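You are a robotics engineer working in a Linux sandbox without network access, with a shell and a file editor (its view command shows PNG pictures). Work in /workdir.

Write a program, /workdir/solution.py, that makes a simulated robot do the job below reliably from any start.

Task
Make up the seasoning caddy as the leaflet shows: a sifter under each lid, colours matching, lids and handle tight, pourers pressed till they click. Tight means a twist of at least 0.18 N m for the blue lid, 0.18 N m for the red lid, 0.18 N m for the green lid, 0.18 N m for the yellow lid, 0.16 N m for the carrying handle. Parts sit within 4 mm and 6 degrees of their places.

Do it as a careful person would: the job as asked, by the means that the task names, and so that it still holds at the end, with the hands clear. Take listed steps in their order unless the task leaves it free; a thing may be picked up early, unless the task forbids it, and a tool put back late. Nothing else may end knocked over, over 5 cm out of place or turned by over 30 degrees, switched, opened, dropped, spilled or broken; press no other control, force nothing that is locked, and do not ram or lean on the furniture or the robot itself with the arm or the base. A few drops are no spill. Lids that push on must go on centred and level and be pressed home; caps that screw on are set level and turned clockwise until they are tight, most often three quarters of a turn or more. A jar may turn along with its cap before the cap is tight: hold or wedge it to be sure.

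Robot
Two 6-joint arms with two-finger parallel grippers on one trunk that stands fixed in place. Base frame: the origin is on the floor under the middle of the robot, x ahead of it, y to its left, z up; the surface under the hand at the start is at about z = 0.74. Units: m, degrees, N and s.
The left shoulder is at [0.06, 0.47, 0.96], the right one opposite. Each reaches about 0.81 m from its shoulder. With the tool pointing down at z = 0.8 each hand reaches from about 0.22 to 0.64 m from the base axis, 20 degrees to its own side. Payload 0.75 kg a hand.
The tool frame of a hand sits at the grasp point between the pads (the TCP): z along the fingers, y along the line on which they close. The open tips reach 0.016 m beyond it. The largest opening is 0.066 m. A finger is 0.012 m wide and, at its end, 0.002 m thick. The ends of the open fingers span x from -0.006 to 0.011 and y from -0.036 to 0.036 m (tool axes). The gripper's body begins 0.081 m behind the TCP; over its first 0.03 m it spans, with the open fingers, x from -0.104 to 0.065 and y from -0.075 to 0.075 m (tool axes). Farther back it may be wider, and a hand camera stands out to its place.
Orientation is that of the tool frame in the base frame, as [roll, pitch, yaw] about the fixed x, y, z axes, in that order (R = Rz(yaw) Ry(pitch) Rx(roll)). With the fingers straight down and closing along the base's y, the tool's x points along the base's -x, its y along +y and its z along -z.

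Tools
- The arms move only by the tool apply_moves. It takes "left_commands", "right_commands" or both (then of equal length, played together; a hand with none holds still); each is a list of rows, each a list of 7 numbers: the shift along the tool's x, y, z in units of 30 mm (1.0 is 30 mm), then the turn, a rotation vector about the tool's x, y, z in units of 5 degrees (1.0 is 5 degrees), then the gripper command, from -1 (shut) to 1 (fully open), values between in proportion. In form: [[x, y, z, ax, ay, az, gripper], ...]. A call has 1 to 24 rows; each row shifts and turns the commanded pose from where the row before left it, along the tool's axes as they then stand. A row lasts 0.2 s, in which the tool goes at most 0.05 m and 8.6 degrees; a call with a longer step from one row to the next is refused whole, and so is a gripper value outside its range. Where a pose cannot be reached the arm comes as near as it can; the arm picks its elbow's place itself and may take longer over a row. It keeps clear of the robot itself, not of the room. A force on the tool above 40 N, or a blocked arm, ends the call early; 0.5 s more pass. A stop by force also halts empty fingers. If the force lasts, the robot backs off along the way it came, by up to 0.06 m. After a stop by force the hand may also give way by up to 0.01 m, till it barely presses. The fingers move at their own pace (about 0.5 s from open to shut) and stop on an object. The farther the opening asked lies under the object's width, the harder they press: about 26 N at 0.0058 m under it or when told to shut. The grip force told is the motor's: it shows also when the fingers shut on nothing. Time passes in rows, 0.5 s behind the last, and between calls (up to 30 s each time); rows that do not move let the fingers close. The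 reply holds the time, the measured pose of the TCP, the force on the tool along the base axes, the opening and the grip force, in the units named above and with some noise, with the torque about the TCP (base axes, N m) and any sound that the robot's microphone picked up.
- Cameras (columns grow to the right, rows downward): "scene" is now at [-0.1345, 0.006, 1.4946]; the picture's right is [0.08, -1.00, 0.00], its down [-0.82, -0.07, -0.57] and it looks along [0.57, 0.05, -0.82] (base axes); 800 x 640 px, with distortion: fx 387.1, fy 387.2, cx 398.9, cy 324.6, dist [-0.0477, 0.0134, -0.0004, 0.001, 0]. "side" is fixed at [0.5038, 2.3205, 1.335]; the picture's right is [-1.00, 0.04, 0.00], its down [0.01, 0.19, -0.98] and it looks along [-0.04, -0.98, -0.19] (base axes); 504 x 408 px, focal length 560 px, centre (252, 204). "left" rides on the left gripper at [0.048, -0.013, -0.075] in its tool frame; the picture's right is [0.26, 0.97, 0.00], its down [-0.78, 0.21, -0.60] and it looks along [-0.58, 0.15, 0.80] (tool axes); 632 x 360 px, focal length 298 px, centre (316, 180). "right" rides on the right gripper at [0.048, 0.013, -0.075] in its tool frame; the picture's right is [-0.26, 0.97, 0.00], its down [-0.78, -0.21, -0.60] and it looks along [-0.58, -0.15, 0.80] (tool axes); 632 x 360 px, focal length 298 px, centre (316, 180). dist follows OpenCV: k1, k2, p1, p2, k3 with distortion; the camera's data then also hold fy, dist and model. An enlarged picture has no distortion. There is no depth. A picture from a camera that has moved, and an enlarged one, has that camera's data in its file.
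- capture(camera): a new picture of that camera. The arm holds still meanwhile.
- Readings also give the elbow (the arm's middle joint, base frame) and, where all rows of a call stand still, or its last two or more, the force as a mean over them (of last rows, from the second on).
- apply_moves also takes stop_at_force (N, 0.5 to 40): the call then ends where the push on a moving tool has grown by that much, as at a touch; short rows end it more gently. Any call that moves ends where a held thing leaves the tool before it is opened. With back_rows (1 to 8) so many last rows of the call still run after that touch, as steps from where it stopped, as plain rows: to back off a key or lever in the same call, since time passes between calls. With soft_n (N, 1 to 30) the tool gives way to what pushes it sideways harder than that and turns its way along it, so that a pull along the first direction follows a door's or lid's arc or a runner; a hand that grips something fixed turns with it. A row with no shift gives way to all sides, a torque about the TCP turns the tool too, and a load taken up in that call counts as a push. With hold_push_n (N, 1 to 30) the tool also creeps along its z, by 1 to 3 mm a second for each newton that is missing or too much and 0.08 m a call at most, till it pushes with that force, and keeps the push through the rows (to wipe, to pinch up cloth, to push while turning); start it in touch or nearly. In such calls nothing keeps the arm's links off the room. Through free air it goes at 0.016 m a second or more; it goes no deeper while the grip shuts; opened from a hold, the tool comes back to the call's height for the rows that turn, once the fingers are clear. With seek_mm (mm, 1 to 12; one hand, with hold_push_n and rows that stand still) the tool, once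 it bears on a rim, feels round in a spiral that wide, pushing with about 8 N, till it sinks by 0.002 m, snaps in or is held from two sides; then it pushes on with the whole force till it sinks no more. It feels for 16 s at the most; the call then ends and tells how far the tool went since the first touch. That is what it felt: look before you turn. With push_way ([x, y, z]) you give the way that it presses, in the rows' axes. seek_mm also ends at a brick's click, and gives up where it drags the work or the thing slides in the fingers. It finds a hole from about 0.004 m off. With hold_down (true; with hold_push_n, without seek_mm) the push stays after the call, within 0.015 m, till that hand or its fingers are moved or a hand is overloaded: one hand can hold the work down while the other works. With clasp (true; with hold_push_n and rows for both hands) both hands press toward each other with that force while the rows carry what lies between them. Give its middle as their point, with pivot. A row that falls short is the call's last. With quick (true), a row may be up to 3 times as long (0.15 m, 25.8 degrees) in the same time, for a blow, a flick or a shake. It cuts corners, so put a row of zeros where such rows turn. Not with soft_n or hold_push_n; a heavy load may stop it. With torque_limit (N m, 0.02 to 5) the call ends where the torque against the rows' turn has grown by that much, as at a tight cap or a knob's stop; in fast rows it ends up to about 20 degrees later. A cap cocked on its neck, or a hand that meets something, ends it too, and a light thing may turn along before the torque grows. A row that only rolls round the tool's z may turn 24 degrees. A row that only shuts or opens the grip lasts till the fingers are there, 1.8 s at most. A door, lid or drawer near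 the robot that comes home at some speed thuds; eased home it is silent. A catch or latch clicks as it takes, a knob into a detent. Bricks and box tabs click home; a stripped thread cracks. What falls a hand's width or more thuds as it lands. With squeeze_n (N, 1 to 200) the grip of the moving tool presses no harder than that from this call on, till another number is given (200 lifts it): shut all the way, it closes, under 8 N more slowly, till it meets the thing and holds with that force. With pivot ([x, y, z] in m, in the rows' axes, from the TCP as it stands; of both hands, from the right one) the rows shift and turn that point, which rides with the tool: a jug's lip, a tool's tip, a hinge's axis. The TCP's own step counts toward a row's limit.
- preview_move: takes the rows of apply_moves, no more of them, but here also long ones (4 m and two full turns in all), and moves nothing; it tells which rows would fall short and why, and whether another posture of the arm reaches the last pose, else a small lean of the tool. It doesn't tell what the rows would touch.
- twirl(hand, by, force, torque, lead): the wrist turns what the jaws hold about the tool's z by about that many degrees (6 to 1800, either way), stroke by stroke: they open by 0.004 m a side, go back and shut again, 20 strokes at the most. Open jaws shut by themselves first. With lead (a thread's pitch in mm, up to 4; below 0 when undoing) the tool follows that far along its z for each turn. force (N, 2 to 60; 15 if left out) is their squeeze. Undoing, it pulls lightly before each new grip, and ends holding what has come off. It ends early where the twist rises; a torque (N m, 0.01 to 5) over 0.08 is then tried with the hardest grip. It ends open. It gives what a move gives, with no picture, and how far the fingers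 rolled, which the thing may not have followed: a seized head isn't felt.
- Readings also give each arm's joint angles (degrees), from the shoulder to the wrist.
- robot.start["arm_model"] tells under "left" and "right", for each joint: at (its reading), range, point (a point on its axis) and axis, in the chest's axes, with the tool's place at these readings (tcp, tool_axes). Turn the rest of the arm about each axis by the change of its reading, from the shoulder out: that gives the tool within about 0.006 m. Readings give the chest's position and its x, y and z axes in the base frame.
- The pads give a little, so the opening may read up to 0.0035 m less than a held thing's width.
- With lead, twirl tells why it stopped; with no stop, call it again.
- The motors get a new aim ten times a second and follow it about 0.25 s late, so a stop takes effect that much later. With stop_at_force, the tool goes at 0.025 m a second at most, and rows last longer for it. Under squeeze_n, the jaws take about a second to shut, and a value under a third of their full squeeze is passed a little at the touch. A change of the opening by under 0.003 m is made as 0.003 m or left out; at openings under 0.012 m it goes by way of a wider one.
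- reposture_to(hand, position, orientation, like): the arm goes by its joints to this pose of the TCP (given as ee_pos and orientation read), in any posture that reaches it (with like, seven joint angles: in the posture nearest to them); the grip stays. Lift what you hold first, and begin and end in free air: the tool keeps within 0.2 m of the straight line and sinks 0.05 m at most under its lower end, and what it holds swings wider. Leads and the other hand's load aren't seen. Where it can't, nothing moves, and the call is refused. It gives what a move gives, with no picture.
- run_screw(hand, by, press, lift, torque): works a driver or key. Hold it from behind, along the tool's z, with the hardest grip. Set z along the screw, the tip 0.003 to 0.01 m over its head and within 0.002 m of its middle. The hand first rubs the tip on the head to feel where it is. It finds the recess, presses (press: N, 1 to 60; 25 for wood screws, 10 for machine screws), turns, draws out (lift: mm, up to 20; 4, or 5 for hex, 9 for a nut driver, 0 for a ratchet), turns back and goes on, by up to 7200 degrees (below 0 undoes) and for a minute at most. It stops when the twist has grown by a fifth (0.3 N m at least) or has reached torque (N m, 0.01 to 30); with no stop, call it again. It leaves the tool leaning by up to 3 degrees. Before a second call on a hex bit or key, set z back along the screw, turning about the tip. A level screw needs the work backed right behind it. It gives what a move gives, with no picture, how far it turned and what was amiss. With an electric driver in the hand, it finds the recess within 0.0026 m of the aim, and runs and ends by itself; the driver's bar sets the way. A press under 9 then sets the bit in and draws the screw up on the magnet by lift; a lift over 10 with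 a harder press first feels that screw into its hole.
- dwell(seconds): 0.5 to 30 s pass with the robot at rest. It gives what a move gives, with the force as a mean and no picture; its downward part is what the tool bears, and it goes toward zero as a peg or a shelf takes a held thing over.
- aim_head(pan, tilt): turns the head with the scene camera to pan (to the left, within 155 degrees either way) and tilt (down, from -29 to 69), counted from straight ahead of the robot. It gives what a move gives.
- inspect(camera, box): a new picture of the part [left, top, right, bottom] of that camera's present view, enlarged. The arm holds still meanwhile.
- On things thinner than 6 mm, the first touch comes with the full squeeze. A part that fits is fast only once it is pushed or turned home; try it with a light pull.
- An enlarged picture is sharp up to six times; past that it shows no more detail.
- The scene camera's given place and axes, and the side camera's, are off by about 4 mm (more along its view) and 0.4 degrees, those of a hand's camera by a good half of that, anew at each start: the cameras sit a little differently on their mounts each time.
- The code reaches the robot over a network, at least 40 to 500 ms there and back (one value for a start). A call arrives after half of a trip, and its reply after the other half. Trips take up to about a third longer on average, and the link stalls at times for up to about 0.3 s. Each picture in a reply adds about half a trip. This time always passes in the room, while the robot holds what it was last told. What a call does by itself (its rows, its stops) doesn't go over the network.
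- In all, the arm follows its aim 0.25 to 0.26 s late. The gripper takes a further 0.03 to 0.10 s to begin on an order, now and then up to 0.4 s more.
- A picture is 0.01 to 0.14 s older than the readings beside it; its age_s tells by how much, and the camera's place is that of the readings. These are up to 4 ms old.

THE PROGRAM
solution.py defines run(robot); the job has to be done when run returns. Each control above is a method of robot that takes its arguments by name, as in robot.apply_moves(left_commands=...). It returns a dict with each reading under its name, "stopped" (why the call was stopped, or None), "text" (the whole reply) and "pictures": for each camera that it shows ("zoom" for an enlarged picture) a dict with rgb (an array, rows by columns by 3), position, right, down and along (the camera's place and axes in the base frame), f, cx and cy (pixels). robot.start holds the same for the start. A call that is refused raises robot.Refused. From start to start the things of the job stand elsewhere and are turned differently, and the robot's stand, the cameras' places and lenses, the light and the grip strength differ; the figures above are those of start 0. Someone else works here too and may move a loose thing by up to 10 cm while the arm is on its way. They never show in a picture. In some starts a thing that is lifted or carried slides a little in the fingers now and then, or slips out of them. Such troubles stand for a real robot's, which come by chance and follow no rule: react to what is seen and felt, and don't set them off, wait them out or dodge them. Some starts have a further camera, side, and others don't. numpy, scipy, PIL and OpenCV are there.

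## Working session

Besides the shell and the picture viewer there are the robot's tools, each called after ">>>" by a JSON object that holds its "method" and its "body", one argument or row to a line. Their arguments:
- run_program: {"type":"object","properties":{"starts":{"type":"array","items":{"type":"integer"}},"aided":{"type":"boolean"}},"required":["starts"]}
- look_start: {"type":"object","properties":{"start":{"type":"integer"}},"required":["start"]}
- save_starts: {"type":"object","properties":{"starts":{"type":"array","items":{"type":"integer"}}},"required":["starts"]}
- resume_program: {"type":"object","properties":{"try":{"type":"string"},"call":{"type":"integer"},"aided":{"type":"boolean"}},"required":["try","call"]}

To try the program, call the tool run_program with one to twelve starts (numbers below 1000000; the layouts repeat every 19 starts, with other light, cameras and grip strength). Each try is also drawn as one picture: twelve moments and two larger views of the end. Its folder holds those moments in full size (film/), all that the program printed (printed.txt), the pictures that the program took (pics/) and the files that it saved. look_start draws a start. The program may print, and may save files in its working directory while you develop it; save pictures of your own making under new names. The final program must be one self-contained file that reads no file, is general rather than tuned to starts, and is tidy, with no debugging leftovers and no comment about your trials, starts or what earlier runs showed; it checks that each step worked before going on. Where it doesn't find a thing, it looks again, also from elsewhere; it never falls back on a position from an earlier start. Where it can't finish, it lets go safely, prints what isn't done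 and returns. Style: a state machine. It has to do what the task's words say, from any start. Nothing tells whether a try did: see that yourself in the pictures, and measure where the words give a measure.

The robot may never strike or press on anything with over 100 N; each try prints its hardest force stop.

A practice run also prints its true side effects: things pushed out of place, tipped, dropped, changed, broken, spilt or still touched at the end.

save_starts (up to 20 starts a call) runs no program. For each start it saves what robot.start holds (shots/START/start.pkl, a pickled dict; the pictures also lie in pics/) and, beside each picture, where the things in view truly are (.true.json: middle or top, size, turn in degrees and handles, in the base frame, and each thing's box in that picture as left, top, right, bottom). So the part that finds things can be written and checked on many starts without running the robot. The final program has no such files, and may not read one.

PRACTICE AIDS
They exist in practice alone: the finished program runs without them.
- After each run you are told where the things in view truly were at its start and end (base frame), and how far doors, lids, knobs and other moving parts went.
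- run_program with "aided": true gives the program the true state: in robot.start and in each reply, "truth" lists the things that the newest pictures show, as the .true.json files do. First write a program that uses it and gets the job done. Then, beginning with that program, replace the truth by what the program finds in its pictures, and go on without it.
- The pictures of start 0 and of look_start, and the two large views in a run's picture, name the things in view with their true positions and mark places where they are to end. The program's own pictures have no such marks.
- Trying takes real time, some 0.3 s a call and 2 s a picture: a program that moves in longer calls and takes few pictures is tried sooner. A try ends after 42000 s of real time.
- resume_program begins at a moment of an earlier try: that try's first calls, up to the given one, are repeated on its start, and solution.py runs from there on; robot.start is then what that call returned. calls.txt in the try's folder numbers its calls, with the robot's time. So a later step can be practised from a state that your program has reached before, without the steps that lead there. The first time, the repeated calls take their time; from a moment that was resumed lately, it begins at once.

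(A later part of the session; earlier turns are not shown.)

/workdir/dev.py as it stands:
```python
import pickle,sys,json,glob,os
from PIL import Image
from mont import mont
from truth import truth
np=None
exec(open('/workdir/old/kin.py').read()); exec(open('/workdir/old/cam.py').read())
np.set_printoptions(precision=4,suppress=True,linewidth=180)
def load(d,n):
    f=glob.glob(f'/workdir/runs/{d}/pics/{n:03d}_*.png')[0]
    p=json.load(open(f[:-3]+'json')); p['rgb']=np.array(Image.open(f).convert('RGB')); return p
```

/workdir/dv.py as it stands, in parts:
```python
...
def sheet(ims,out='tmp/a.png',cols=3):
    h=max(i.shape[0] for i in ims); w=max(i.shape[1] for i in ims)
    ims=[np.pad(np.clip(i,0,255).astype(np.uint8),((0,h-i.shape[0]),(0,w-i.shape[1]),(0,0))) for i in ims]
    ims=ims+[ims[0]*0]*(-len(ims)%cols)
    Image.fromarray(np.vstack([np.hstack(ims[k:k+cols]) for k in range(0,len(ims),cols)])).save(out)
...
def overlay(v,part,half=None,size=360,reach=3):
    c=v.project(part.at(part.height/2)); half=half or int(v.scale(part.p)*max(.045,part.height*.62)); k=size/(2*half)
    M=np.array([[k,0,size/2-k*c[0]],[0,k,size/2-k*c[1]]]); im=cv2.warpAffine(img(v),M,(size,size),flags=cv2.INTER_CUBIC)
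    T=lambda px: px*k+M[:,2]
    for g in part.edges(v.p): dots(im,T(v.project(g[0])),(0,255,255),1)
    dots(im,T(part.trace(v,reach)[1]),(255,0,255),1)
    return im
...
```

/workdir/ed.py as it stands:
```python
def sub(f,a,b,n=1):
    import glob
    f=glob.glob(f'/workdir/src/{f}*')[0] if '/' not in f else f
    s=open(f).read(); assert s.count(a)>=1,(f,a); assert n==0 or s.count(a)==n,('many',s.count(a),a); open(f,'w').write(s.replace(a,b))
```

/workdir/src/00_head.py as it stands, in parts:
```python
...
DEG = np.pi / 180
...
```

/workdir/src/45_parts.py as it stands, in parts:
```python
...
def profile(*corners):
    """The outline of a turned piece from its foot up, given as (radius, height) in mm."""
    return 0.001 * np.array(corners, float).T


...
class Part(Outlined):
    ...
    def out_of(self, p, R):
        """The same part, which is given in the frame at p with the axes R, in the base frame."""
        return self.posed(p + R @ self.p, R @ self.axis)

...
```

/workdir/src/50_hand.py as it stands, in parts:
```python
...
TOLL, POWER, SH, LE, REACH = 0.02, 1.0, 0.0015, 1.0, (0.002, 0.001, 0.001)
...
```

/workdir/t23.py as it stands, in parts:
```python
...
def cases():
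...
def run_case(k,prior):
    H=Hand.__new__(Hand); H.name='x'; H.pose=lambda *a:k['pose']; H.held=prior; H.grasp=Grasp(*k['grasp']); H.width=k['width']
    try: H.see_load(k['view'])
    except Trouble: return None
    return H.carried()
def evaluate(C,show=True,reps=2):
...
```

```bash
cd /workdir && cat src/80_job*; cat build.py; cat exp/dev.py exp/full.py
```

```text
# ---------------------------------------------------------------- the job

PITCH = {"lid": 0.003, "handle": 0.00125}
# In N m: the twist that counts as tight, and what at least is allowed for the friction in the wrist.
TIGHT, LEAST_IDLE_TWIST = 0.18, 0.15
# Downward pushes in N: to seat a part, to keep a jar from turning along, and to make a pourer click.
SEATING_PUSH = 4.0
SCREW_PUSHES = (9.0, 13.0)
PRESS_PUSHES = (0, 6, 12, 16, 20, 24, 27, 30, 32)
# Where a part is tried again when it has met the rim of its seat.
RETRY_OFFSETS = [np.zeros(3), np.zeros(3), *(0.0013 * heading(np.array([0, 180, 90, 270]) * DEG))]
ATTEMPTS = 6


class Job:
    """The state machine. Each state is a method that does its work and returns the next state."""

    def __init__(self, robot):
        self.robot = robot
        self.hands = [Hand(robot, side) for side in SIDES]
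        self.eye = Eye(robot)
        self.world = None
        self.steps = list(ASSEMBLY)
        self.hand = self.source = None
        self.slides = 0
        self.failures = Counter()

    def run(self, state):
        while state:
            try:
                state = state()
            except (Trouble, self.robot.Refused) as trouble:
                print(f"{self.doing()}: {trouble}")
                self.failures[len(self.steps)] += 1
                state = self.recover

    def doing(self):
        return step_name(*self.steps[0]) if self.steps else "clearing the hands"

    # -- moves that mind the room

    def other(self, hand):
        return self.hands[hand is self.hands[0]]

    def upper_first(self):
        return sorted(self.hands, key=lambda hand: -hand.pose()[0][2])

    def travel(self, hand, q, opening=None):
        """Takes a hand over everything to these joint readings."""
        hand.opening = opening or hand.opening
        other = self.other(hand)
        route = None if q is None else plan_route(hand, Relief(self.world), hand.q, q, max(hand.opening, hand.width),
                                                  other.points(other.q, other.width))
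        if route is None:
            raise Trouble(f"no free way for the {hand.name} hand")
        hand.run([q for a, b in itertools.pairwise(route) for q in joint_steps(a, b)])

    def hover(self, stance, point, height):
        """Takes the open hand at least this high over a stance, and returns its view of a point there."""
        self.travel(stance.hand, viewpoint(Relief(self.world), stance, point, height), OPEN)
        return stance.hand.look()

    def descend(self, stance, p, R, height):
        """Takes a hand to this height over a pose near a stance, and straight down to that pose."""
        hand = stance.hand
        q = hand.solve(p, R, stance.q)
        self.travel(hand, q if q is None else raised(hand, q, p[2] + height), None if hand.held else stance.opening)
        hand.move(p + 0.02 * UP, R)
        hand.settle(p, R)

    def reach(self, stance, part):
        """Takes the open hand down round a part that lies a little off where a stance expects it."""
        self.descend(stance, grasp_point(part, stance.grasp, stance.R), stance.R, clearance(part, stance))

    def park(self, *hands):
        for hand in hands or self.upper_first():
            if not hand.parked():
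                self.travel(hand, hand.rest)
                hand.restart(hand.rest)

    # -- looks at the caddy

    def see_caddy(self, hand, view):
        """Brings the caddy's pose up to date from a hand's view. Returns whether it has stayed where it was."""
        last, other = self.world.caddy, self.other(hand)
        covering = ([hand.carried()] if hand.held else []) + ([] if other.parked() else [other])
        if not follow_caddy(self.world, view, covering):
            raise Trouble(f"the {hand.name} camera does not make out the caddy")
        return norm(self.world.caddy.p - last.p) + 0.15 * abs(wrap(self.world.caddy.yaw - last.yaw)) < 0.008

    def see_seated(self, view, part):
        """A part on the caddy as a view shows it, near the pose given."""
        view = view.without(self.world.before(part, view.p))
        found = fit_part([view], part, np.diag([0.0015, 0.0015, 0.003]), np.diag([1, 1, 0]) * DEG,
                         (0.005, 0.003, 0.002, 0.001, 0.001))[0]
        if found.plainness(view) < PLAIN:
            raise Trouble(f"the {part} is not seen on its seat")
        return found

    def sight_top(self, stance):
        """Hovers over a stance, and returns the part of the present step upright where the camera sees it."""
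        part, site = self.steps[0]
        top = self.world.on_caddy(part.kind, site)
        view = self.hover(stance, top.mark, clearance(top, stance))
        if not self.see_caddy(stance.hand, view):
            raise Trouble("the caddy has moved")
        top = self.see_seated(view, self.world.on_caddy(part.kind, site)).righted()
        self.world.fit(top, site)
        return top

    def to_go(self, part):
        """How far the part of the present step stands above its home."""
        return part.p[2] - self.world.caddy.site(self.steps[0][1], SEATS[part.kind].home)[2]

    # -- states: getting ready

    def set_up(self):
        """Takes stock of the table, and calibrates each hand on the caddy."""
        for hand in self.hands:
            hand.restart(hand.rest)
        world = self.eye.first_survey()
        self.eye.survey(world, SIDES)
        for hand in self.hands:
            hand.calibrate(world.caddy)
        self.world = world
        return self.survey

    def survey(self):
        self.park()
        if not self.steps:
            return self.finish
        part, site = self.steps[0]
        self.eye.survey(self.world, SIDES if self.world.missing else [USUAL_SIDE[part.kind]])
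        return self.slide

    def slide(self):
        """Draws the caddy to where both hands can work on it."""
        part, site = self.steps[0]
        path = plan_slide(self.world) if self.slides < 8 else None
        hand, pinch, count = plan_pinch(self.world, self.hands, path) if path else (None, None, 0)
        if hand is None:
            return self.fasten if (part.kind, site) in self.world.fitted else self.fetch
        self.slides += 1
        wall = pinch[0]
        p, R = pinch_pose(path[0], *pinch)
        stance = Stance(0, hand, None, p, R, hand.solve(p, R), wall.width + 0.016)
        if not self.see_caddy(hand, self.hover(stance, p, 0.04)):
            raise Trouble("the caddy has moved")
        self.descend(stance, *pinch_pose(self.world.caddy, *pinch), 0.04)
        hand.close_on(wall.width)
        hand.run(hand.path([pinch_pose(caddy, *pinch) for caddy in path[1:count]]), free=False)
        hand.release(stance.opening)
        self.world.caddy = path[count - 1]
        hand.rise(0.04)
        return self.survey

    # -- states: bringing a part

    def candidates(self):
        """The loose parts that would do for the present step."""
        wanted = self.steps[0][0]
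        return [part for part in self.world.loose if (part.kind, part.colour) == (wanted.kind, wanted.colour)]

    def target(self):
        part, site = self.steps[0]
        return self.world.seat(part, site, SEATS[part.kind].rest)

    def search(self):
        """Looks over the table with the hands' cameras for a part that the scene camera does not show."""
        for hand in self.hands:
            for spot, q in plan_lookouts(self.world, hand):
                self.travel(hand, q, OPEN)
                find_missing(self.world, hand.look(), [self.steps[0][0]], spot, 0.16)
                if self.candidates():
                    self.park()
                    return self.fetch
            self.park()
        raise Trouble("it is nowhere to be seen")

    def fetch(self):
        """Picks the part up so that the same hand can seat it."""
        if not self.candidates():
            return self.search
        plans = [(plan_transfer(self.hands, Relief(self.world, [part]), part, self.target()), part)
                 for part in self.candidates()]
        plans = [(*plan, part) for plan, part in plans if plan]
        if not plans:
            return self.relay
        _, stance, _, part = min(plans, key=lambda plan: plan[0])
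        self.pick(part, stance)
        return self.place

    def relay(self):
        """Moves the part to a spot from which a hand can seat it."""
        for part in self.candidates():
            plan = plan_relay(self.world, self.hands, Relief(self.world, [part]), part, self.target())
            if plan:
                _, pick, drop, spot = plan
                self.pick(part, pick)
                self.set_down(drop, spot)
                return self.survey
        raise Trouble("no hand can bring it")

    def pick(self, part, stance):
        self.hand = hand = stance.hand
        found = refind(self.world, self.hover(stance, part.mark, clearance(part, stance)), part, 0.009)
        if found is None:
            raise Trouble(f"the {hand.name} camera does not see it where it was")
        stance = stance._replace(R=between(part.axis, found.axis) @ stance.R)
        self.reach(stance, found)
        hand.take(found, stance.grasp)
        self.world.loose.remove(part)
        self.source = stance, found
        hand.rise(0.04)
        hand.check_load()

    def set_down(self, stance, part):
        """Sets what a hand holds down in the pose of this part, and lets go."""
        hand = stance.hand
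        self.descend(stance, *hand.placing(part.p, stance.R, part.axis), 0.035)
        hand.release(stance.opening)
        self.world.loose.append(part)
        hand.rise(clearance(part, stance))

    def place(self):
        """Brings the held part over its seat, sets it in, and looks whether it sits there."""
        hand, (part, site) = self.hand, self.steps[0]
        seat = SEATS[part.kind]
        for _ in range(3):
            options = stances(hand, Relief(self.world), self.target(), hand.grasp, 0.035)
            if not options:
                raise Trouble(f"the {hand.name} hand cannot reach its seat")
            stance = min(options, key=lambda stance: stance.cost + 0.2 * norm(stance.q - hand.q))
            p, R = hand.placing(self.world.seat(part, site, seat.entry + 0.016).p, stance.R)
            self.travel(hand, hand.solve(p, R, stance.q))
            view = hand.look()
            hand.see_load(view)
            if self.see_caddy(hand, view):
                break
        else:
            raise Trouble("the caddy keeps moving")
        self.insert(hand, stance.R)
        seated = hand.carried()
        hand.release(stance.opening)
        self.world.fit(seated, site)
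        hand.rise(clearance(seated, stance))
        view = self.hover(stance, seated.mark, clearance(seated, stance))
        del self.world.fitted[part.kind, site]
        self.see_caddy(hand, view.without([seated]))
        target = self.target()
        found = self.see_seated(view, target)
        if norm((found.p - target.p)[:2]) > 0.003 or found.p[2] > target.p[2] + 0.003 or found.axis[2] < np.cos(5 * DEG):
            self.world.loose.append(found)
            raise Trouble("it does not sit in its seat")
        self.world.fit(part.posed(at_height((found.mark + seated.mark) / 2, target.p[2])), site)
        return self.fasten

    def insert(self, hand, near):
        """Lowers the held part into its seat, trying again where it meets the rim."""
        part, site = self.steps[0]
        seat = SEATS[part.kind]

        def pose(height):
            return hand.placing(self.world.seat(part, site, height).p + offset, near)

        def is_down():
            return hand.carried().p[2] < self.target().p[2] + 0.0025

        for offset in RETRY_OFFSETS:
            hand.move(*pose(seat.entry + 0.008))
            view = hand.look()
            hand.see_load(view)
            self.see_caddy(hand, view)
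            hand.settle(*pose(seat.entry + 0.004))
            hand.move(*pose(seat.rest - 0.002), step=0.005, free=False)
            if is_down():
                return
            hand.move(*pose(seat.rest - 0.002), force=-SEATING_PUSH * UP, free=False)
            if is_down():
                return hand.ease()
            hand.move(*pose(seat.entry + 0.014), free=False)
        raise Trouble("it does not go into its seat")

    # -- states: fastening a part

    def fasten(self):
        kind = self.steps[0][0].kind
        return {"lid": self.screw, "handle": self.screw, "pourer": self.press}.get(kind, self.step_done)

    def at_site(self):
        """The relief without the parts at the present step's site."""
        return Relief(self.world, [key for key in self.world.fitted if key[1] == self.steps[0][1]])

    def screw(self):
        """Runs a lid or the handle down its thread. The handle comes tight so, as the caddy holds against it."""
        part, site = self.steps[0]
        run = plan_stroke(self.hands, self.at_site(), self.world.on_caddy(part.kind, site))
        if run is None:
            raise Trouble("no hand can turn it")
        self.park(self.other(run[0].hand))
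        cap = self.sight_top(run[0])
        for push in SCREW_PUSHES:
            tight = self.turn(run, cap, push, feel=part.kind == "handle")
            cap = self.sight_top(run[0])
            if part.kind == "lid" and self.to_go(cap) < 0.0018:
                break
            if tight and self.to_go(cap) < 0.0025:
                return self.step_done
        if part.kind == "handle":
            raise Trouble("it does not come tight")
        return self.tighten

    def tighten(self):
        """One hand holds a jar while the other twists its lid tight."""
        site = self.steps[0][1]
        jar, lid = self.world.on_caddy("jar", site), self.world.on_caddy("lid", site)
        plan = plan_tightening(self.hands, self.at_site(), jar, lid)
        if plan is None:
            raise Trouble("the hands cannot both reach it")
        _, hold, run = plan
        holder, turner = hold.hand, run[0].hand
        self.park(turner)
        self.reach(hold, jar.posed(at_height(self.sight_top(hold).p, jar.p[2])))
        holder.close_on(width_at(jar, hold.grasp.height))
        tight = self.turn(run, self.sight_top(run[0]), 0.0, feel=True)
        lid = self.sight_top(run[0])
        self.park(turner)
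        holder.release(hold.opening)
        holder.rise(clearance(lid, hold))
        if not tight or self.to_go(lid) > 0.004:
            raise Trouble("it does not come tight")
        return self.step_done

    def turn(self, run, cap, push, feel):
        """Turns a cap home, stroke by stroke, and takes the hand off. With feel, returns whether it came tight."""
        hand = run[0].hand
        self.reach(run[0], cap)
        hand.run(hand.path([(grasp_point(cap, stance.grasp, stance.R), stance.R) for stance in run[1:5]]))
        limit = max(hand.twist(), LEAST_IDLE_TWIST) + TIGHT if feel else None
        sinking, over = PITCH[cap.kind] * swept(run) / (2 * np.pi), 0
        for _ in np.arange(0, max(self.to_go(cap), 0) + 0.0015, sinking):
            over += hand.stroke(run, cap, push, limit)
            cap = cap.shifted(-np.clip(self.to_go(cap), 0, sinking) * UP)
            if over >= 2:
                break
        self.world.fit(cap, self.steps[0][1])
        hand.rise(clearance(cap, run[0]))
        return over >= 2

    def press(self):
        """Presses a pourer by its collar, with a fingertip on each side of its spout, till it clicks."""
        part, site = self.steps[0]
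        options = plan_pick(self.hands, self.at_site(), self.world.on_caddy(part.kind, site), PRESS)
        if not options:
            raise Trouble("no hand can press it")
        stance = options[0]
        hand, R = stance.hand, stance.R
        self.park(self.other(hand))
        pourer = self.sight_top(stance)
        # Leaning fingers bear with a corner of their tips.
        p = grasp_point(pourer, stance.grasp, R) - 0.004 * min(stance.grasp.angle / (15 * DEG), 1) * R[:, 0]
        self.descend(stance._replace(opening=0.014), p + 0.004 * UP, R, 0.035)
        for push in PRESS_PUSHES:
            hand.run([hand.solve(p, R, stance.q)], force=-push * UP, free=False)
            clicked = "snap" in hand.reply["text"]
            if clicked:
                break
        hand.move(p + 0.01 * UP, R, free=False)
        hand.rise(0.025)
        if not clicked:
            raise Trouble("it does not click")
        self.sight_top(stance)
        return self.step_done

    def step_done(self):
        print(f"{self.doing()}: done")
        self.steps.pop(0)
        for hand in self.hands:
            hand.mishaps.clear()
        return self.survey

    # -- states: trouble, and the end

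    def recover(self):
        """Takes the hands off the work after a failure, and puts back what they hold."""
        failures = self.failures[len(self.steps)]
        if failures > ATTEMPTS + 2:
            return self.give_up
        for hand in self.upper_first() if self.world else []:
            if not hand.parked():
                hand.mishaps.append(hand.pose()[1])
                hand.withdraw()
            if hand.held:
                self.set_down(*self.source)
            self.park(hand)
            hand.restart(hand.rest)
        if failures >= ATTEMPTS:
            return self.give_up
        return self.survey if self.world else self.set_up

    def give_up(self):
        print("Not done:", ", ".join(step_name(*step) for step in self.steps) or "clearing the hands")

    def finish(self):
        print("The caddy is made up.")


def run(robot):
    job = Job(robot)
    job.run(job.set_up)
import sys,glob
src=''.join(open(f).read() for f in sorted(glob.glob('/workdir/src/*.py')))
for f in sys.argv[1:]: src+='\n\n'+open(f).read()
open('/workdir/solution.py','w').write(src.rstrip()+'\n')
compile(src,'solution.py','exec')
import pickle, time, sys, types, os, glob
from PIL import Image
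np.set_printoptions(precision=2,suppress=True,linewidth=200)
class Proxy:
    def __init__(s,robot): s.attach(robot); s.n=0; s.start=dict(robot.start); s.t=0
    def attach(s,robot): s.__dict__['robot']=robot; s.Refused=robot.Refused
    def __getstate__(s): return dict(n=s.n,t=s.t,start={k:v for k,v in s.start.items() if k!='pictures'})
    def __setstate__(s,d): s.__dict__.update(d)
    def __getattr__(s,name):
        f=getattr(s.__dict__['robot'],name)
        def call(**k):
            s.n+=1; r=f(**k); s.last=r; s.t=r.get('t',s.t)
            odd=[l for l in r['text'].split('\n') if l and not l.startswith(('left','right','t:','chest','head','truth','mean','stops so far'))] if name in('apply_moves','dwell') else []
            if odd: log('TEXT',str(odd)[:300])
            return r
        return call
def _register():
    m=types.ModuleType(__name__); m.__dict__.update(globals()); sys.modules[__name__]=m
_LOG=open('dev.log','a') if 'runs' in os.getcwd() else sys.stdout
JOB=[None]
def log(*a): print('[%d %.0fs]'%(JOB[0].robot.n,JOB[0].robot.t) if JOB[0] else '',*a,file=_LOG,flush=True)
def checkpoint(job,name=''):
    _register(); keep=[h.sightings for h in job.hands]
    for h in job.hands: h.sightings=[]
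    pickle.dump(job,open(f'ck_{job.robot.n}.pkl','wb')); log('checkpoint',name)
    for h,k in zip(job.hands,keep): h.sightings=k
def restore(robot,run,n):
    _register(); job=pickle.load(open(glob.glob(f'/workdir/runs/{run}*/ck_{n}.pkl')[0],'rb')); job.robot.attach(robot); JOB[0]=job
    for h in job.hands: h.__dict__.setdefault('mishaps',[])
    return job
def dump(name,obj):
    _register(); pickle.dump(obj,open(name+'.pkl','wb'))
def truth_now(job,*names):
    T=job.robot.capture(camera='scene').get('truth') or []
    for t in T:
        if any(n in t['name'] for n in names): log('   truth',t['name'],t['centre'],t['yaw'],t['tilt'])
def shot(tag,v,*parts):
    im=np.ascontiguousarray(np.clip(v.rgb*(1-.35*v.hidden[...,None]),0,255).astype(np.uint8))
    for p in parts:
        for g in p.edges(v.p):
            for u in v.project(g[0]):
                if np.all(np.abs(u)<5000): cv2.circle(im,(int(round(u[0])),int(round(u[1]))),1,(255,0,255),-1)
    cv2.putText(im,'%d %s'%(JOB[0].robot.n,tag),(5,20),0,.6,(255,255,0),2)
    Image.fromarray(im).save('v_%04d_%s.jpg'%(JOB[0].robot.n,tag),quality=88)
def keep(tag,v,**k):
    v2=copy.copy(v); gain=v.rgb.reshape(-1,3).sum(0)/v.raw.reshape(-1,3).sum(0); v2.rgb=None; v2.hidden=np.packbits(v.hidden>0); v2.raw=cv2.imencode('.png',v.raw)[1]
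    dump('k_%04d_%s'%(JOB[0].robot.n,tag),dict(view=v2,gain=gain,**k))
def _wrap(owner,name,after):
    if 'runs' not in os.getcwd(): return
    f=owner[name] if isinstance(owner,dict) else getattr(owner,name)
    def g(*a,**k):
        before=after(None,*a,pre=True)
        try: r=f(*a,**k)
        except Trouble as e: after(e,*a,pre=before); raise
        after(r,*a,pre=before); return r
    g.__name__=name
    if isinstance(owner,dict): owner[name]=g
    else: setattr(owner,name,g)
NAMES={'jar':dict(blue='salt',red='chilli',green='pepper',yellow='cumin'),'cruet':dict(black='soy',orange='vinegar')}
def true_off(part):
    T=JOB[0].robot.last.get('truth') or []
    T=[t for t in T if part.kind in t['name'] and (part.kind not in('jar','cruet','lid','pourer') or NAMES.get(part.kind,{}).get(part.colour,part.colour) in t['name'])]
    if not T: return ''
    t=min(T,key=lambda t:norm(t['centre']-part.middle)); return 'TRUE-est %s tilt %s/%.0f'%(np.round((t['centre']-part.middle)*1e3,1),t['tilt'],np.arccos(part.axis[2])/DEG)+(' %s %s'%(t.get('size'),t.get('foot_top_z')) if part.kind=='handle' else '')
def _see_load(r,h,v,pre):
    if pre is True:
        if 'runs' in os.getcwd(): keep('load',v,held=h.held,pose=h.pose(),grasp=h.grasp,width=h.width)
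        return h.held
    log('  load',h.held,'shift',(h.held.p-pre.p)*1e3,'axis',(h.held.axis-pre.axis)/DEG,'clar %.2f'%h.carried().clarity(v),'w %.1f'%(h.width*1e3),true_off(h.carried()),r or ''); shot('load',v,h.carried())
def _refind(r,w,v,part,reach,pre):
    if pre is True: return 0
    if v.size[0]==632:
        log('  refind',part,*((((r.middle-part.middle)*1e3),'turn %.0f'%(angle_between(r.axis,part.axis)/DEG),'plain %.2f'%r.plainness(v.without(w.before(r,v.p))),true_off(r)) if r else ('NONE',))); shot('refind',v,r or part)
    elif r is None: log('  scene lost',part,part.p)
def _follow(r,w,v,*a,pre):
    if pre is True: return w.caddy
    d=(w.caddy.state-pre.state)*[1e3,1e3,1/DEG]
    if not r or np.abs(d).max()>1 or v.size[0]!=632: log('  caddy','hand' if v.size[0]==632 else 'scene',r,d,w.caddy.state*[1e3,1e3,1/DEG])
    if not r: shot('nocaddy',v.without([*w.parts(),*(a[0] if a else [])]),w.caddy)
def _seated(r,job,v,part,*a,pre):
    if pre is True: return 0
    ok=isinstance(r,Part); log('  seated',part,*(((r.p-part.p)*1e3,r.axis[:2]/DEG,'plain %.2f'%r.plainness(v.without(job.world.before(r,v.p))),true_off(r)) if ok else (r,))); shot('seated',v,r if ok else part)
def _move(r,h,p,*a,pre):
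    if pre is True: return 0
    if VERBOSE: log('    move',h.name,'err',(h.pose()[0]-p)*1e3,'F',h.force,('foot z %.1f'%((h.carried().p[2]-TOP+WELL_DEPTH)*1e3)) if h.held else '')
VERBOSE=True
_wrap(Hand,'see_load',_see_load); _wrap(globals(),'refind',_refind); _wrap(globals(),'follow_caddy',_follow); _wrap(Job,'see_seated',_seated); _wrap(Hand,'move',_move)
def drive(job,state,until=lambda job,state:False):
    while state and not until(job,state):
        name=state.__name__
        if name in('fetch','place','screw','press','tighten','hand_over','recover','finish','relay','search','fetch_handle'): checkpoint(job,name+' '+job.doing())
        t0=time.process_time()
        try: state=state()
        except (Trouble,job.robot.Refused) as trouble:
            log('TROUBLE',name,job.doing(),trouble); print(f'{job.doing()}: {trouble}'); job.failures[len(job.steps)]+=1; state=job.recover
    return state
def begin(robot):
    job=Job(Proxy(robot)); JOB[0]=job; return job
def only(job,*keys): job.steps=[(p,s) for p,s in ASSEMBLY if (p.kind,s) in keys or p.kind in keys]
_follow0=Arm.follow
def _follow_logged(self,qs,force=(0,0,0),torque=(0,0,0),free=True,**k):
    q0,aim0,play=self.q.copy(),self.aim.copy(),self.play.copy()
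    r=_follow0(self,qs,force,torque,free,**k)
    if 'runs' in os.getcwd():
        with open('follow.pkl','ab') as f: pickle.dump(dict(n=self.robot.n,hand=self.name,q0=q0,aim0=aim0,play=play,qs=np.array(qs),q=self.q,aim=self.aim,free=free,force=force,held=self.held and self.held.kind,F=self.force,T=self.torque,stop=r),f)
    return r
Arm.follow=_follow_logged
VERBOSE=False
_turn0=Job.turn
def _turn(self,run,cap,push,feel):
    log('  turn',run[0].hand.name,'tilt %.0f'%(run[0].grasp.angle/DEG),'x%d'%len(run),'open %.0f'%(run[0].opening*1e3),'to go %.1f'%(self.to_go(cap)*1e3),push)
    return _turn0(self,run,cap,push,feel)
Job.turn=_turn
_ease0=Hand.ease
def _ease(h):
    log('    ease Fz',h.force[2],'twists',np.array(TW)); TW.clear(); _ease0(h)
Hand.ease=_ease
def run(robot):
    job=begin(robot); drive(job,job.set_up)
TW=[]; _twist0=Hand.twist
def _twist(h): TW.append(_twist0(h)); return TW[-1]
Hand.twist=_twist
```

```bash
cd /workdir && cat t23.py; echo ------; cat t25.py; echo ------; cat t26.py; echo ------; cat t5.py; echo -----; cat t8.py; echo ----; cat t11.py; echo; cat dv.py; ls
```

```text
from dv import *
import re
def cases():
    out=[]
    for d in sorted(glob.glob('/workdir/runs/04[3-9]*')+glob.glob('/workdir/runs/05*')):
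        L=open(d+'/dev.log').read().split('\n'); offs=[]
        for l in L:
            m=re.search(r'seated .*TRUE-est \[(.*?)\]',l)
            if m: offs.append([*map(float,m[1].split())])
        off=np.median(offs,0)*[1,1,0] if offs else np.zeros(3)
        for f in sorted(glob.glob(d+'/k_*_load.pkl')):
            n=int(f.split('_')[-2]); l=[l for l in L if l.startswith('[%d '%n) and '  load' in l][0]
            m=re.search(r'shift \[(.*?)\] axis \[(.*?)\]',l); k=kept(f); h=k['held']
            est=h.posed(h.p+np.array(m[1].split(),float)/1e3,h.axis+np.array(m[2].split(),float)*DEG).out_of(*k['pose'])
            t=re.search(r'TRUE-est \[(.*?)\] tilt (\d+)',l)
            k.update(name=d[-7:]+':%d'%n,est=est,true=(est.middle+(np.array(t[1].split(),float)-off)/1e3,int(t[2])) if t else (est.middle,np.arccos(est.axis[2])/DEG),known=bool(t))
            out.append(k)
    return out
def run_case(k,prior):
    H=Hand.__new__(Hand); H.name='x'; H.pose=lambda *a:k['pose']; H.held=prior; H.grasp=Grasp(*k['grasp']); H.width=k['width']
    try: H.see_load(k['view'])
    except Trouble: return None
    return H.carried()
def evaluate(C,show=True,reps=2):
    rnd=np.random.default_rng(1); S={}; t0=time.time(); N=0
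    for k in C:
        p,R=k['pose']; base=run_case(k,k['held']); N+=1
        def err(c): return (99,99,99) if c is None else (norm((c.middle-k['true'][0])[:2])*1e3,(c.middle-k['true'][0])[2]*1e3,abs(np.arccos(c.axis[2])/DEG-k['true'][1]))
        e=err(base); bad=lambda e:e[0]>2 or abs(e[1])>3.5 or e[2]>2.5
        if bad(e) and show: print('BASE',k['name'],k['held'],'ang %.0f'%(k['grasp'].angle/DEG),np.round(e,1),base and round(base.clarity(k['view']),2))
        S.setdefault(k['held'].kind,[]).append([bad(e),0,0,0])
        pert=[(rnd.uniform(2,11)*1e-3,rnd.normal(0,.001,3),rnd.normal(0,1),rnd.random()) for j in range(reps)]
        if bad(e): continue
        for d,n,a,u in pert:
            lying=base.kind in LYING; sh=R.T@(d*UP)*(.6 if lying else 1)+n*(3 if lying else 1); sh[1]=0; ang=a*(6 if u<.15 or lying else 1)*DEG
            prior=base.into(p,R).turned(rot_y(ang),k['grasp'].height).shifted(sh); c=run_case(k,prior); e=err(c); N+=1
            S[k['held'].kind][-1][1:]+=np.array([1,c is None,c is not None and bad(e)])
            if bad(e) and show: print('   slid',k['name'],k['held'],'ang %.0f'%(k['grasp'].angle/DEG),np.round(sh*1e3),round(ang/DEG),np.round(e,1),c and round(c.clarity(k['view']),2),round(base.clarity(k['view']),2))
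    print(*['%s %d %s'%(kind,len(v),np.sum(v,0)) for kind,v in S.items()],'%.2f s each'%((time.time()-t0)/N),flush=True)
if __name__=='__main__':
    evaluate([k for k in cases() if len(sys.argv)<2 or k['held'].kind in sys.argv[1:]])
------
import t23,dv
from t23 import *
C=[k for k in cases() if k['held'].kind not in('jar','cruet','holder') or k['grasp'].angle>15*DEG]
print([(k['name'],round(k['grasp'].angle/DEG)) for k in C if k['held'].kind=='jar'])
for P in [(.02,1,.0015,1),(.03,1,.0015,1),(.02,1,.0015,.3),(.04,.6,.0015,.5),(.02,1,.0006,.5),(.01,1.4,.001,.5)]:
    dv.TOLL,dv.POWER,dv.SH,dv.LE=P; print(P,end=' '); evaluate(C,False)
------
from t23 import *
C=[k for k in cases() if k['held'].kind in('pourer','handle')]
evaluate(C,reps=6)
ims=[]
for k in C:
    if k['name'] in('start39:812','start39:850','start39:917','start39:924'):
        for f in (k['est'],run_case(k,k['held'])): ims.append(overlay(k['view'],f,half=None,size=460))
sheet(ims,cols=4)
------
from dv import *
def turned(kind,x,y,degs): return [kind(x,y,d*DEG) for d in degs]
NM={'blue jar':'salt jar','red jar':'chilli jar','green jar':'pepper jar','yellow jar':'cumin jar','black cruet':'soy cruet','orange cruet':'vinegar cruet','holder':'toothpick holder'}
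C=('blue','red','green','yellow'); ims=[]; ALL={}
for i in eval(sys.argv[1]):
    vs,cad,T,sh=views_of(i,True); t0=time.time(); y=cad.p[1]; line=f'{i}: '; ALL[i]=[]
    for k,s in (('left',1),('right',-1)):
        v=vs[k]; tr,c=search(v,turned(Tray,.48,y+s*.31,range(-8,9,2)),.09,.005,2); tr,s2=fit_board(v,tr)
        fl=level_grid(tr.p[:2]-.23,tr.p[:2]+.23,TABLE,.003).reshape(-1,3); fl[tr.outside(fl)<0,2]=TRAY_FLOOR; fl=fl[cad.outside(fl)>.005]
        v.hide(cad.place(box((-.15,.15),(-.075,.075),(-.025,0),1)),2)
        want=[Part('jar',c) for c in C]+[Part('cruet',c) for c in('orange','black')]+[Part('pourer',c) for c in('orange','black')]+[Part('holder','steel')] if s>0 else [Part('lid',c) for c in C]+[Part('sifter','white')]*4+[Part('handle','wood'),Part('sleeve','black')]
        im=img(v)
        for p in want:
            f,sc=find_resting(v,p,fl)
            if f is None: line+=f'{p} NONE; '; continue
            ts=[t for t in T if t['name']==NM.get(str(p),str(p))]
            e=min([(f.p-at_height(t['centre'],t['foot_top_z'][0]))*1e3 for t in ts],key=norm) if ts else None
            line+=f'{p.kind[:2]}{sc:.2f}'+('' if e is None or norm(e)<3 else f'{e.round(0)}')+' '
            if p.kind=='sleeve': line+=str((tr.local(f.p)*1e3).round(0))
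            for g in f.edges(v.p): dots(im,v.project(g[0]),(0,255,255),1)
            f.hide_in(v); fl=fl[~f.holds(fl+.008*UP,BULK[f.kind],.008)]; ALL[i].append(f)
        c=v.project(tr.p).astype(int); im=np.pad(im,((100,100),(100,100),(0,0)))[c[1]-130:c[1]+330,c[0]-150:c[0]+330]; ims.append(cv2.resize(im,None,fx=.7,fy=.7,interpolation=cv2.INTER_AREA))
    print(line,'%.1fs'%(time.time()-t0))
sheet(ims[0::2],'tmp/left.png',cols=7); sheet(ims[1::2],'tmp/right.png',cols=7)
-----
from dv import *
SL=pickle.load(open('tmp/slid.pkl','rb'))
H={'jar':0,'sifter':.064,'lid':.0536,'cruet':0,'pourer':.0937,'holder':0,'handle':.015}
def d(s): return '%s%d/%.0f'%(s.hand.name[0],round(s.grasp.angle/DEG),s.cost)
def route(w,hand,part,a,b,tgt,others):
    rel=Relief(w,[part]); hand.q=a.q; hand.held=part.into(a.p,a.R)
    r=plan_route(hand,rel,hand.solve(a.p+.03*UP,a.R,a.q),hand.solve(b.p+.03*UP,b.R,b.q),width_at(part,a.grasp.height),others); hand.held=None
    return '' if r else '!ROUTE'
for i in map(int,sys.argv[1:]):
    w,hands=world_of(i); w.caddy=Caddy(*SL[i]); t0=time.time(); line=[]
    for p,site in ASSEMBLY:
        t1=time.time()
        tgt=w.seat(p,site,H[p.kind]+(.006 if p.kind in('lid','pourer') else 0)); opts=[l for l in w.loose if (l.kind,l.colour)==(p.kind,p.colour)]
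        if p.kind=='handle':
            part=opts[0]; rel=Relief(w,[part]); picks=plan_pick(hands,rel,part); s='handle '
            tgt=w.seat(p,site,.025)
            t=plan_transfer(hands,rel,part,tgt); s+='direct:'+(d(t[1])+'>'+d(t[2]) if t else '-')
            seen=set()
            for pk in picks:
                if (pk.hand,pk.grasp) in seen: continue
                seen.add((pk.hand,pk.grasp)); other=[h for h in hands if h is not pk.hand][0]
                ho=plan_handover(pk.hand,other,rel,part,pk.grasp,tgt.p)
                s+=' [%s h%d %s]'%(d(pk),pk.grasp.height*1e3,'ho %.1f'%ho[0] if ho else '-')
                if ho or len(seen)>3: break
            w.loose.remove(part); w.fit(w.seat(p,site,.025),site); rel=Relief(w,[('handle',site)]); run=plan_stroke(hands,rel,tgt)
            s+=' stroke %s x%d'%(d(run[0]),len(run)) if run else ' !STROKE'
            line.append(s+' %.0fs'%(time.time()-t1)); continue
        best=None
        for part in opts:
            rel=Relief(w,[part]); t=plan_transfer(hands,rel,part,tgt)
            if t and (best is None or t[0]<best[0][0]): best=(t,part)
        s=p.kind[0]+site[0]+':'
        if best:
            t,part=best; s+=d(t[1])+'>%.0f'%t[2].cost+route(w,t[1].hand,part,t[1],t[2],tgt,None)
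        else:
            for part in opts:
                rel=Relief(w,[part]); r=plan_relay(w,hands,rel,part,tgt)
                if r: break
            s+='RELAY %s %.0f'%(d(r[1]),r[0]) if r else '!NONE'
        w.loose.remove(part); w.fit(w.seat(p,site,H[p.kind]),site)
        if p.kind=='lid':
            rel=Relief(w,[('lid',site),('jar',site),('sifter',site)]); run=plan_stroke(hands,rel,tgt); s+=' S%sx%d'%(d(run[0]),len(run)) if run else ' !STROKE'
            tt=plan_tightening(hands,rel,w.on_caddy('jar',site),w.on_caddy('lid',site)); s+=' T%s,%s=%.0f'%(d(tt[1]),d(tt[2][0]),tt[0]) if tt else ' !TIGHT'
        if p.kind=='pourer':
            o=plan_pick(hands,Relief(w,[('pourer',site),('cruet',site)]),w.on_caddy('pourer',site),PRESS); s+=' P'+d(o[0]) if o else ' !PRESS'
        if p.kind in('lid','pourer') or '!' in s or 'RELAY' in s: line.append(s)
    print(i,' '.join(line),'%.0fs'%(time.time()-t0),flush=True)
----
from dv import *
for i in map(int,sys.argv[1:]):
    w,hs=world_of(i); path=plan_slide(w)
    if path: w.caddy=path[-1]
    h=[p for p in w.loose if p.kind=='handle'][0]; w.loose=[h]
    for part,site in ASSEMBLY[:-1]: w.fit(w.seat(part,site,SEATS[part.kind].home),site)
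    r=Relief(w,[h]); tg=w.seat(h,'stud',.02); t0=time.time()
    plan=plan_transfer(hs,r,h,tg)
    s='%2d %s %4.0f: '%(i,np.round(h.at(.135)[:2],2),bearing(h.axis)/DEG)
    if not plan:
        plan=plan_relay(w,hs,r,h,tg); s+='RELAY '+('' if not plan else '%s %.0f h%.0f '%(np.round(plan[3].at(.135)[:2],2),bearing(plan[3].axis)/DEG,plan[1].grasp.height*1e3))
    s+='NONE' if not plan else '%.1f %s %.0f pick %.1f place %.1f'%(plan[0],plan[1].hand.name,plan[1].grasp.angle/DEG,plan[1].cost,plan[2].cost)
    print(s,'%.0fs'%(time.time()-t0))

import pickle,sys,json,glob,os,time
from PIL import Image
from mont import mont
from truth import truth
for _f in sorted(glob.glob('/workdir/src/*.py')): exec(compile(open(_f).read(),_f,'exec'))
np.set_printoptions(precision=4,suppress=True,linewidth=180)
def load(d,n):
    f=glob.glob(f'/workdir/runs/{d}/pics/{n:03d}_*.png')[0]
    p=json.load(open(f[:-3]+'json')); p['rgb']=np.array(Image.open(f).convert('RGB')); return p
class Fake:
    def __init__(s,start): s.start=start
def start(i): return pickle.load(open(f'/workdir/shots/{i}/start.pkl','rb'))
def dots(im,px,col=(255,0,255),r=0):
    for u in np.asarray(px).reshape(-1,2):
        if np.all(np.abs(u)<5000): cv2.circle(im,(int(round(u[0])),int(round(u[1]))),r,col,-1)
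    return im

import types
def unpickle(path):
    m=types.ModuleType('<run_path>'); g=dict(globals())
    for f in ('exp/dev.py',): exec(open('/workdir/'+f).read(),g)
    m.__dict__.update(g); sys.modules['<run_path>']=m
    return pickle.load(open(glob.glob('/workdir/runs/'+path)[0],'rb'))
def sheet(ims,out='tmp/a.png',cols=3):
    h=max(i.shape[0] for i in ims); w=max(i.shape[1] for i in ims)
    ims=[np.pad(np.clip(i,0,255).astype(np.uint8),((0,h-i.shape[0]),(0,w-i.shape[1]),(0,0))) for i in ims]
    ims=ims+[ims[0]*0]*(-len(ims)%cols)
    Image.fromarray(np.vstack([np.hstack(ims[k:k+cols]) for k in range(0,len(ims),cols)])).save(out)
def img(v,k=1): return np.ascontiguousarray(np.clip(v.rgb*k,0,255).astype(np.uint8))
def plane(v,o,u,w,ur,wr,mm=4,k=1,grid=10):
    """resample view on the plane o+a*u+b*w (mm ranges), with a grid"""
    a=np.arange(ur[0],ur[1],1/mm); b=np.arange(wr[1],wr[0],-1/mm)
    P=o+(a[None,:,None]*u+b[:,None,None]*w)*1e-3
    im=np.ascontiguousarray(np.clip(sample(v.rgb,v.project(P))*k,0,255).astype(np.uint8))
    for x in range(-300,300,grid):
        for y in range(-300,300,grid):
            c=(int(round((x-ur[0])*mm)),int(round((wr[1]-y)*mm))); cv2.circle(im,c,2 if x==0 or y==0 else 1,(255,0,255) if (x%50 and y%50) else (0,255,255),-1)
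    return im
def overlay(v,part,half=None,size=360,reach=3):
    c=v.project(part.at(part.height/2)); half=half or int(v.scale(part.p)*max(.045,part.height*.62)); k=size/(2*half)
    M=np.array([[k,0,size/2-k*c[0]],[0,k,size/2-k*c[1]]]); im=cv2.warpAffine(img(v),M,(size,size),flags=cv2.INTER_CUBIC)
    T=lambda px: px*k+M[:,2]
    for g in part.edges(v.p): dots(im,T(v.project(g[0])),(0,255,255),1)
    dots(im,T(part.trace(v,reach)[1]),(255,0,255),1)
    return im
def survey(i): return pickle.load(open(glob.glob(f'/workdir/runs/02[67]_start{19+i}/log.pkl')[0],'rb'))
def views_of(i,true=False):
    """survey views of layout i, corrected on the caddy"""
    L=survey(i); pic=L['scene']
    v=View(pic,gain=ROOM_GREY/np.median(pic['rgb'].reshape(-1,3),0))
    cad,sc=search_caddy(v,np.array([.47,.07]),0.25,np.arange(0,360,3)*DEG); gain=BAMBOO/cad.colour(v)
    z=View(L['middle'],gain=gain); cad,sh=fit_board(z,cad,(0.008,0.006,0.004,0.002))
    if true:
        t=[t for t in L['truth'] if 'caddy' in t['name']][0]; z0=z; c2=Caddy(*t['centre'][:2],cad.yaw)
        z2,e,sh2=register(z.moved(np.r_[0,0,0,c2.p-cad.p],cad.p),c2); cad=c2
    else: z2,e,sh2=register(z,cad)
    out={}
    for k in ('scene','left','middle','right'):
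        out[k]=w=View(L[k],gain=gain); w.p=z2.p; w.R=z2.R
    return out,cad,L['truth'],sh2
def world_of(i):
    d=pickle.load(open('/workdir/tmp/worlds.pkl','rb'))[i]
    w=World(Caddy(*d['caddy'])); w.trays={k:Tray(*s) for k,s in d['trays'].items()}; w.leaflet=Leaflet(*d['leaflet']); w.edge=TableEdge(*d['edge'])
    w.loose=[Part(*p) for p in d['loose']]
    return w,[Hand(Fake(start(i)),n) for n in ('left','right')]
def plot(w,path=(),size=1.6):
    r=Relief(w); im=np.uint8(np.clip((r.grown[0]-.735)*2500,0,255))[:420,150:750][::-1,::-1]
    im=np.ascontiguousarray(cv2.cvtColor(im,cv2.COLOR_GRAY2RGB))
    T=lambda p: np.int32(np.stack([599-((p[...,1]+.9)/.002-150),419-p[...,0]/.002],-1))
    cv2.polylines(im,[T(np.array([w.edge.at(0,-.6),w.edge.at(0,.6)]))],False,(0,0,255),1)
    for k,c in enumerate(path):
        if k%4==0 or k==len(path)-1: cv2.polylines(im,[T(np.array([c.at(x,y) for x,y in((.15,.075),(-.15,.075),(-.15,-.075),(.15,-.075))]))],True,(255,0,0) if k==len(path)-1 else (0,160,0),1)
    if path: dots(im,T(np.array([path[-1].site(n) for n in SPICES])),(255,255,0),3)
    return im[:340]
def follows(run):
    f=open(glob.glob(f'/workdir/runs/{run}*/follow.pkl')[0],'rb'); L=[]
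    while True:
        try: L.append(pickle.load(f))
        except EOFError: return L
def hand_view(run,ck,hand,png):
    """the view of a hand at a checkpoint, from a saved picture"""
    job=unpickle(f'{run}*/ck_{ck}.pkl'); h=[h for h in job.hands if h.name==hand][0]
    f=glob.glob(f'/workdir/runs/{run}*/pics/{png}')[0]; p=json.load(open(f[:-3]+'json')); p['rgb']=np.array(Image.open(f).convert('RGB'))
    v=View(p,h.camera(),h.gain); h.hide_fingers(v); return job,h,v

def kept(path):
    d=unpickle(path[len('/workdir/runs/'):] if path.startswith('/') else path); v=d['view']
    raw=cv2.imdecode(v.raw,1); w=View.__new__(View); w.__dict__.update(v.__dict__); w.raw=raw; w.rgb=raw*np.float32(d['gain'])
    w.hidden=np.float32(np.unpackbits(v.hidden)[:raw.shape[0]*raw.shape[1]].reshape(raw.shape[:2])); d['view']=w
    for k,p in d.items():
        if type(p).__name__=='Part': d[k]=Part(p.kind,p.colour,p.p,p.axis)
    return d
def picture_at(run,call):
    """the picture file of a call"""
    d=glob.glob(f'/workdir/runs/{run}*')[0]; calls=[int(l.split()[0]) for l in open(d+'/calls.txt') if l.split()[-1] in('capture','inspect')]
    pics=sorted(glob.glob(d+'/pics/*.png'),key=lambda f:int(os.path.basename(f).split('_')[0])); pics=[p for p in pics if int(os.path.basename(p).split('_')[0])>0]
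    return dict(zip(calls[::-1],pics[::-1]))[call]
def load_view(run,ck,call,hand):
    """held part at the place checkpoint ck, view at a later call"""
    job=unpickle(f'{run}*/ck_{ck}.pkl'); h=[h for h in job.hands if h.name==hand][0]
    f=picture_at(run,call); p=json.load(open(f[:-3]+'json')); p['rgb']=np.array(Image.open(f).convert('RGB'))
    h.q=[x for x in follows(run) if x['n']<call and x['hand']==hand][-1]['q']
    class R:
        def capture(s,camera): return dict(pictures={camera:p})
    H=Hand.__new__(Hand); H.__dict__.update(h.__dict__); H.robot=R(); H.held=Part(h.held.kind,h.held.colour,h.held.p,h.held.axis)
    return job,H,H.look()
def hand_views(run,lo=0,hi=1e9):
    """(call, job, hand, view) for each hand picture of a run, with the world of the checkpoint before it"""
    d=glob.glob(f'/workdir/runs/{run}*')[0]; calls=[int(l.split()[0]) for l in open(d+'/calls.txt') if l.split()[-1] in('capture','inspect')]
    pics=sorted(glob.glob(d+'/pics/*.png'),key=lambda f:int(os.path.basename(f).split('_')[0])); pics=[p for p in pics if int(os.path.basename(p).split('_')[0])>0]
    cks=sorted(int(f.split('_')[-1][:-4]) for f in glob.glob(d+'/ck_*.pkl')); F=follows(run); cur=None
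    for n,f in sorted(zip(calls[::-1],pics[::-1])):
        name=f.split('_')[-1][:-4]
        if name not in('left','right') or n<cks[0] or not lo<=n<=hi: continue
        ck=max(c for c in cks if c<n)
        if ck!=cur: job=unpickle(f'{run}*/ck_{ck}.pkl'); cur=ck
        h=[h for h in job.hands if h.name==name][0]; p=json.load(open(f[:-3]+'json')); p['rgb']=np.array(Image.open(f).convert('RGB'))
        H=Hand.__new__(Hand); H.__dict__.update(h.__dict__); last=[x for x in F if x['n']<n and x['hand']==name][-1]; H.q=last['q']
        H.robot=types.SimpleNamespace(capture=lambda camera:dict(pictures={camera:p}))
        H.held=h.held and last['held'] and Part(h.held.kind,h.held.colour,h.held.p,h.held.axis); H.width=h.width if H.held else OPEN
        yield n,fresh(job.world),H,H.look()
def fresh(w):
    P=lambda p:Part(p.kind,p.colour,p.p,p.axis)
    W=World(Caddy(*w.caddy.state)); W.trays={k:Tray(*t.state) for k,t in w.trays.items()}; W.leaflet=Leaflet(*w.leaflet.state); W.edge=TableEdge(*w.edge.state)
    W.loose=[P(p) for p in w.loose]; W.fitted={k:P(p) for k,p in w.fitted.items()}; return W
build.py
cal1.py
cal2.py
cal3.py
dev.py
dims.py
dv.py
ed.py
exp
fl.py
lg.sh
mont.py
old
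pics
res.sh
runs
shots
shw.py
solution.py
src
start0
t1.py
t10.py
t11.py
t2.py
t20.py
t21.py
t22.py
t23.py
t24.py
t25.py
t26.py
t27.py
t3.py
t4.py
t5.py
t6.py
t7.py
t8.py
t9.py
tmp
truth.py
vs.py
```

```bash
cd /workdir && python3 - <<'E'
from ed import sub
sub('45','''               ("steel", profile((3.7, 22), (2.4, 39.9), (0, 39.9)))],''','''               ("steel", profile((3.7, 22), (2.4, 39.9), (0, 39.9))), ("steel", profile((10.9, 22), (0, 22)))],''')
sub('45','''               ("steel", profile((0, 0), (7, 0), (7, 118)))],''','''               ("steel", profile((0, 0), (7, 0), (7, 118))), ("steel", profile((13, 146), (0, 146)))],''')
sub('50','''            return TOLL * np.hypot(np.hypot(shifts @ last.axis / spread[0], shifts @ across / spread[1]), turn / spread[2]) ** POWER''','''            off = np.hypot(np.hypot(shifts @ last.axis / spread[0], shifts @ across / spread[1]), turn / spread[2])
            return TOLL * off + POWER * np.clip(off - 0.4, 0, 0.6)''')
sub('50','0.02, 1.0, 0.0015, 1.0, (0.002','0.02, 0.08, 0.0015, 1.0, (0.002')
E
cat > t25.py <<'E'
import t23,dv
from t23 import *
C=[k for k in cases() if k['held'].kind not in('jar','cruet','holder') or k['grasp'].angle>15*DEG]
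for P in eval(sys.argv[1]):
    dv.TOLL,dv.POWER,dv.SH,dv.LE=P; print(P,end=' '); evaluate(C,False)
E
(timeout 550 python3 t25.py "[(.02,0,.0015,1),(.02,.08,.0015,1)]" > tmp/o1 &  timeout 550 python3 t25.py "[(.015,.12,.0015,.7),(.03,.08,.0015,.7)]" >tmp/o2; wait; cat tmp/o1 tmp/o2)
```

```text
(0.02, 0, 0.0015, 1) handle 5 [ 0 10  0  2] jar 6 [ 0 12  0  3] sifter 33 [ 0 66  0  4] lid 22 [ 0 44  0  1] pourer 4 [2 4 0 1] 0.22 s each
(0.02, 0.08, 0.0015, 1) handle 5 [ 0 10  0  2] jar 6 [ 0 12  0  3] sifter 33 [ 0 66  0  3] lid 22 [ 0 44  0  1] pourer 4 [1 6 0 3] 0.23 s each
(0.015, 0.12, 0.0015, 0.7) handle 5 [ 0 10  0  2] jar 6 [ 0 12  0  2] sifter 33 [ 0 66  0  5] lid 22 [ 1 42  0  4] pourer 4 [0 8 0 7] 0.22 s each
(0.03, 0.08, 0.0015, 0.7) handle 5 [ 0 10  0  2] jar 6 [ 0 12  0  3] sifter 33 [ 0 66  0  8] lid 22 [ 1 42  0  2] pourer 4 [0 8 0 5] 0.23 s each
```

```bash
cd /workdir && cat > t26.py <<'E'
from t23 import *
C=[k for k in cases() if k['held'].kind in sys.argv[1:]]
evaluate(C,reps=6)
ims=[]
for k in C:
    print(k['name'],k['held'],round(k['grasp'].angle/DEG),k['known'])
    for f in (k['held'].out_of(*k['pose']),run_case(k,k['held'])): ims.append(overlay(k['view'],f,half=None,size=400))
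sheet(ims[:8],cols=4)
E
python3 t26.py pourer
```

```text
   slid start39:812 black pourer ang 45 [-2.  0. -3.] 0 [ 4.7 -2.3  2.6] 0.79 0.77
   slid start39:812 black pourer ang 45 [-3.  0. -0.] 0 [ 2.2 -1.1  0.5] 0.8 0.77
   slid start39:812 black pourer ang 45 [-2.  0. -2.] 8 [ 7.4 -3.7  4.1] 0.81 0.77
   slid start39:812 black pourer ang 45 [-10.   0.  -6.] 1 [ 7.5 -3.7  3.8] 0.81 0.77
   slid start39:812 black pourer ang 45 [ 4.  0. -4.] 12 [ 3.9 -1.5 13.3] 0.74 0.77
   slid start39:814 black pourer ang 45 [-3.  0. -3.] 1 [ 7.9 -3.9  1.8] 0.81 0.77
   slid start39:814 black pourer ang 45 [ 0.  0. -0.] -5 [ 0.6 -0.5  2.9] 0.7 0.77
   slid start39:814 black pourer ang 45 [-2.  0. -5.] -7 [ 5.4 -2.6  0.2] 0.74 0.77
   slid start39:814 black pourer ang 45 [-1.  0. -7.] 2 [ 5.5 -2.8  4.8] 0.74 0.77
BASE start39:850 orange pourer ang 45 [ 2.5 -1.4  0.4] 0.66
   slid start39:852 orange pourer ang 45 [ 1.  0. -7.] 1 [ 0.4 -0.5  4.3] 0.68 0.68
   slid start39:852 orange pourer ang 45 [-3.  0. -6.] 3 [ 1.1 -0.9  3.5] 0.72 0.68
   slid start39:852 orange pourer ang 45 [-5.  0. -4.] -3 [ 0.4 -0.5  3.7] 0.7 0.68
   slid start39:852 orange pourer ang 45 [-6.  0. -5.] -5 [ 2.7 -1.4  1.6] 0.7 0.68
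   slid start39:852 orange pourer ang 45 [-3.  0. -7.] 9 [ 5.2 -3.   5.9] 0.72 0.68
pourer 4 [ 1 18  0 14] 0.31 s each
start39:812 black pourer 45 False
start39:814 black pourer 45 False
start39:850 orange pourer 45 False
start39:852 orange pourer 45 False
```

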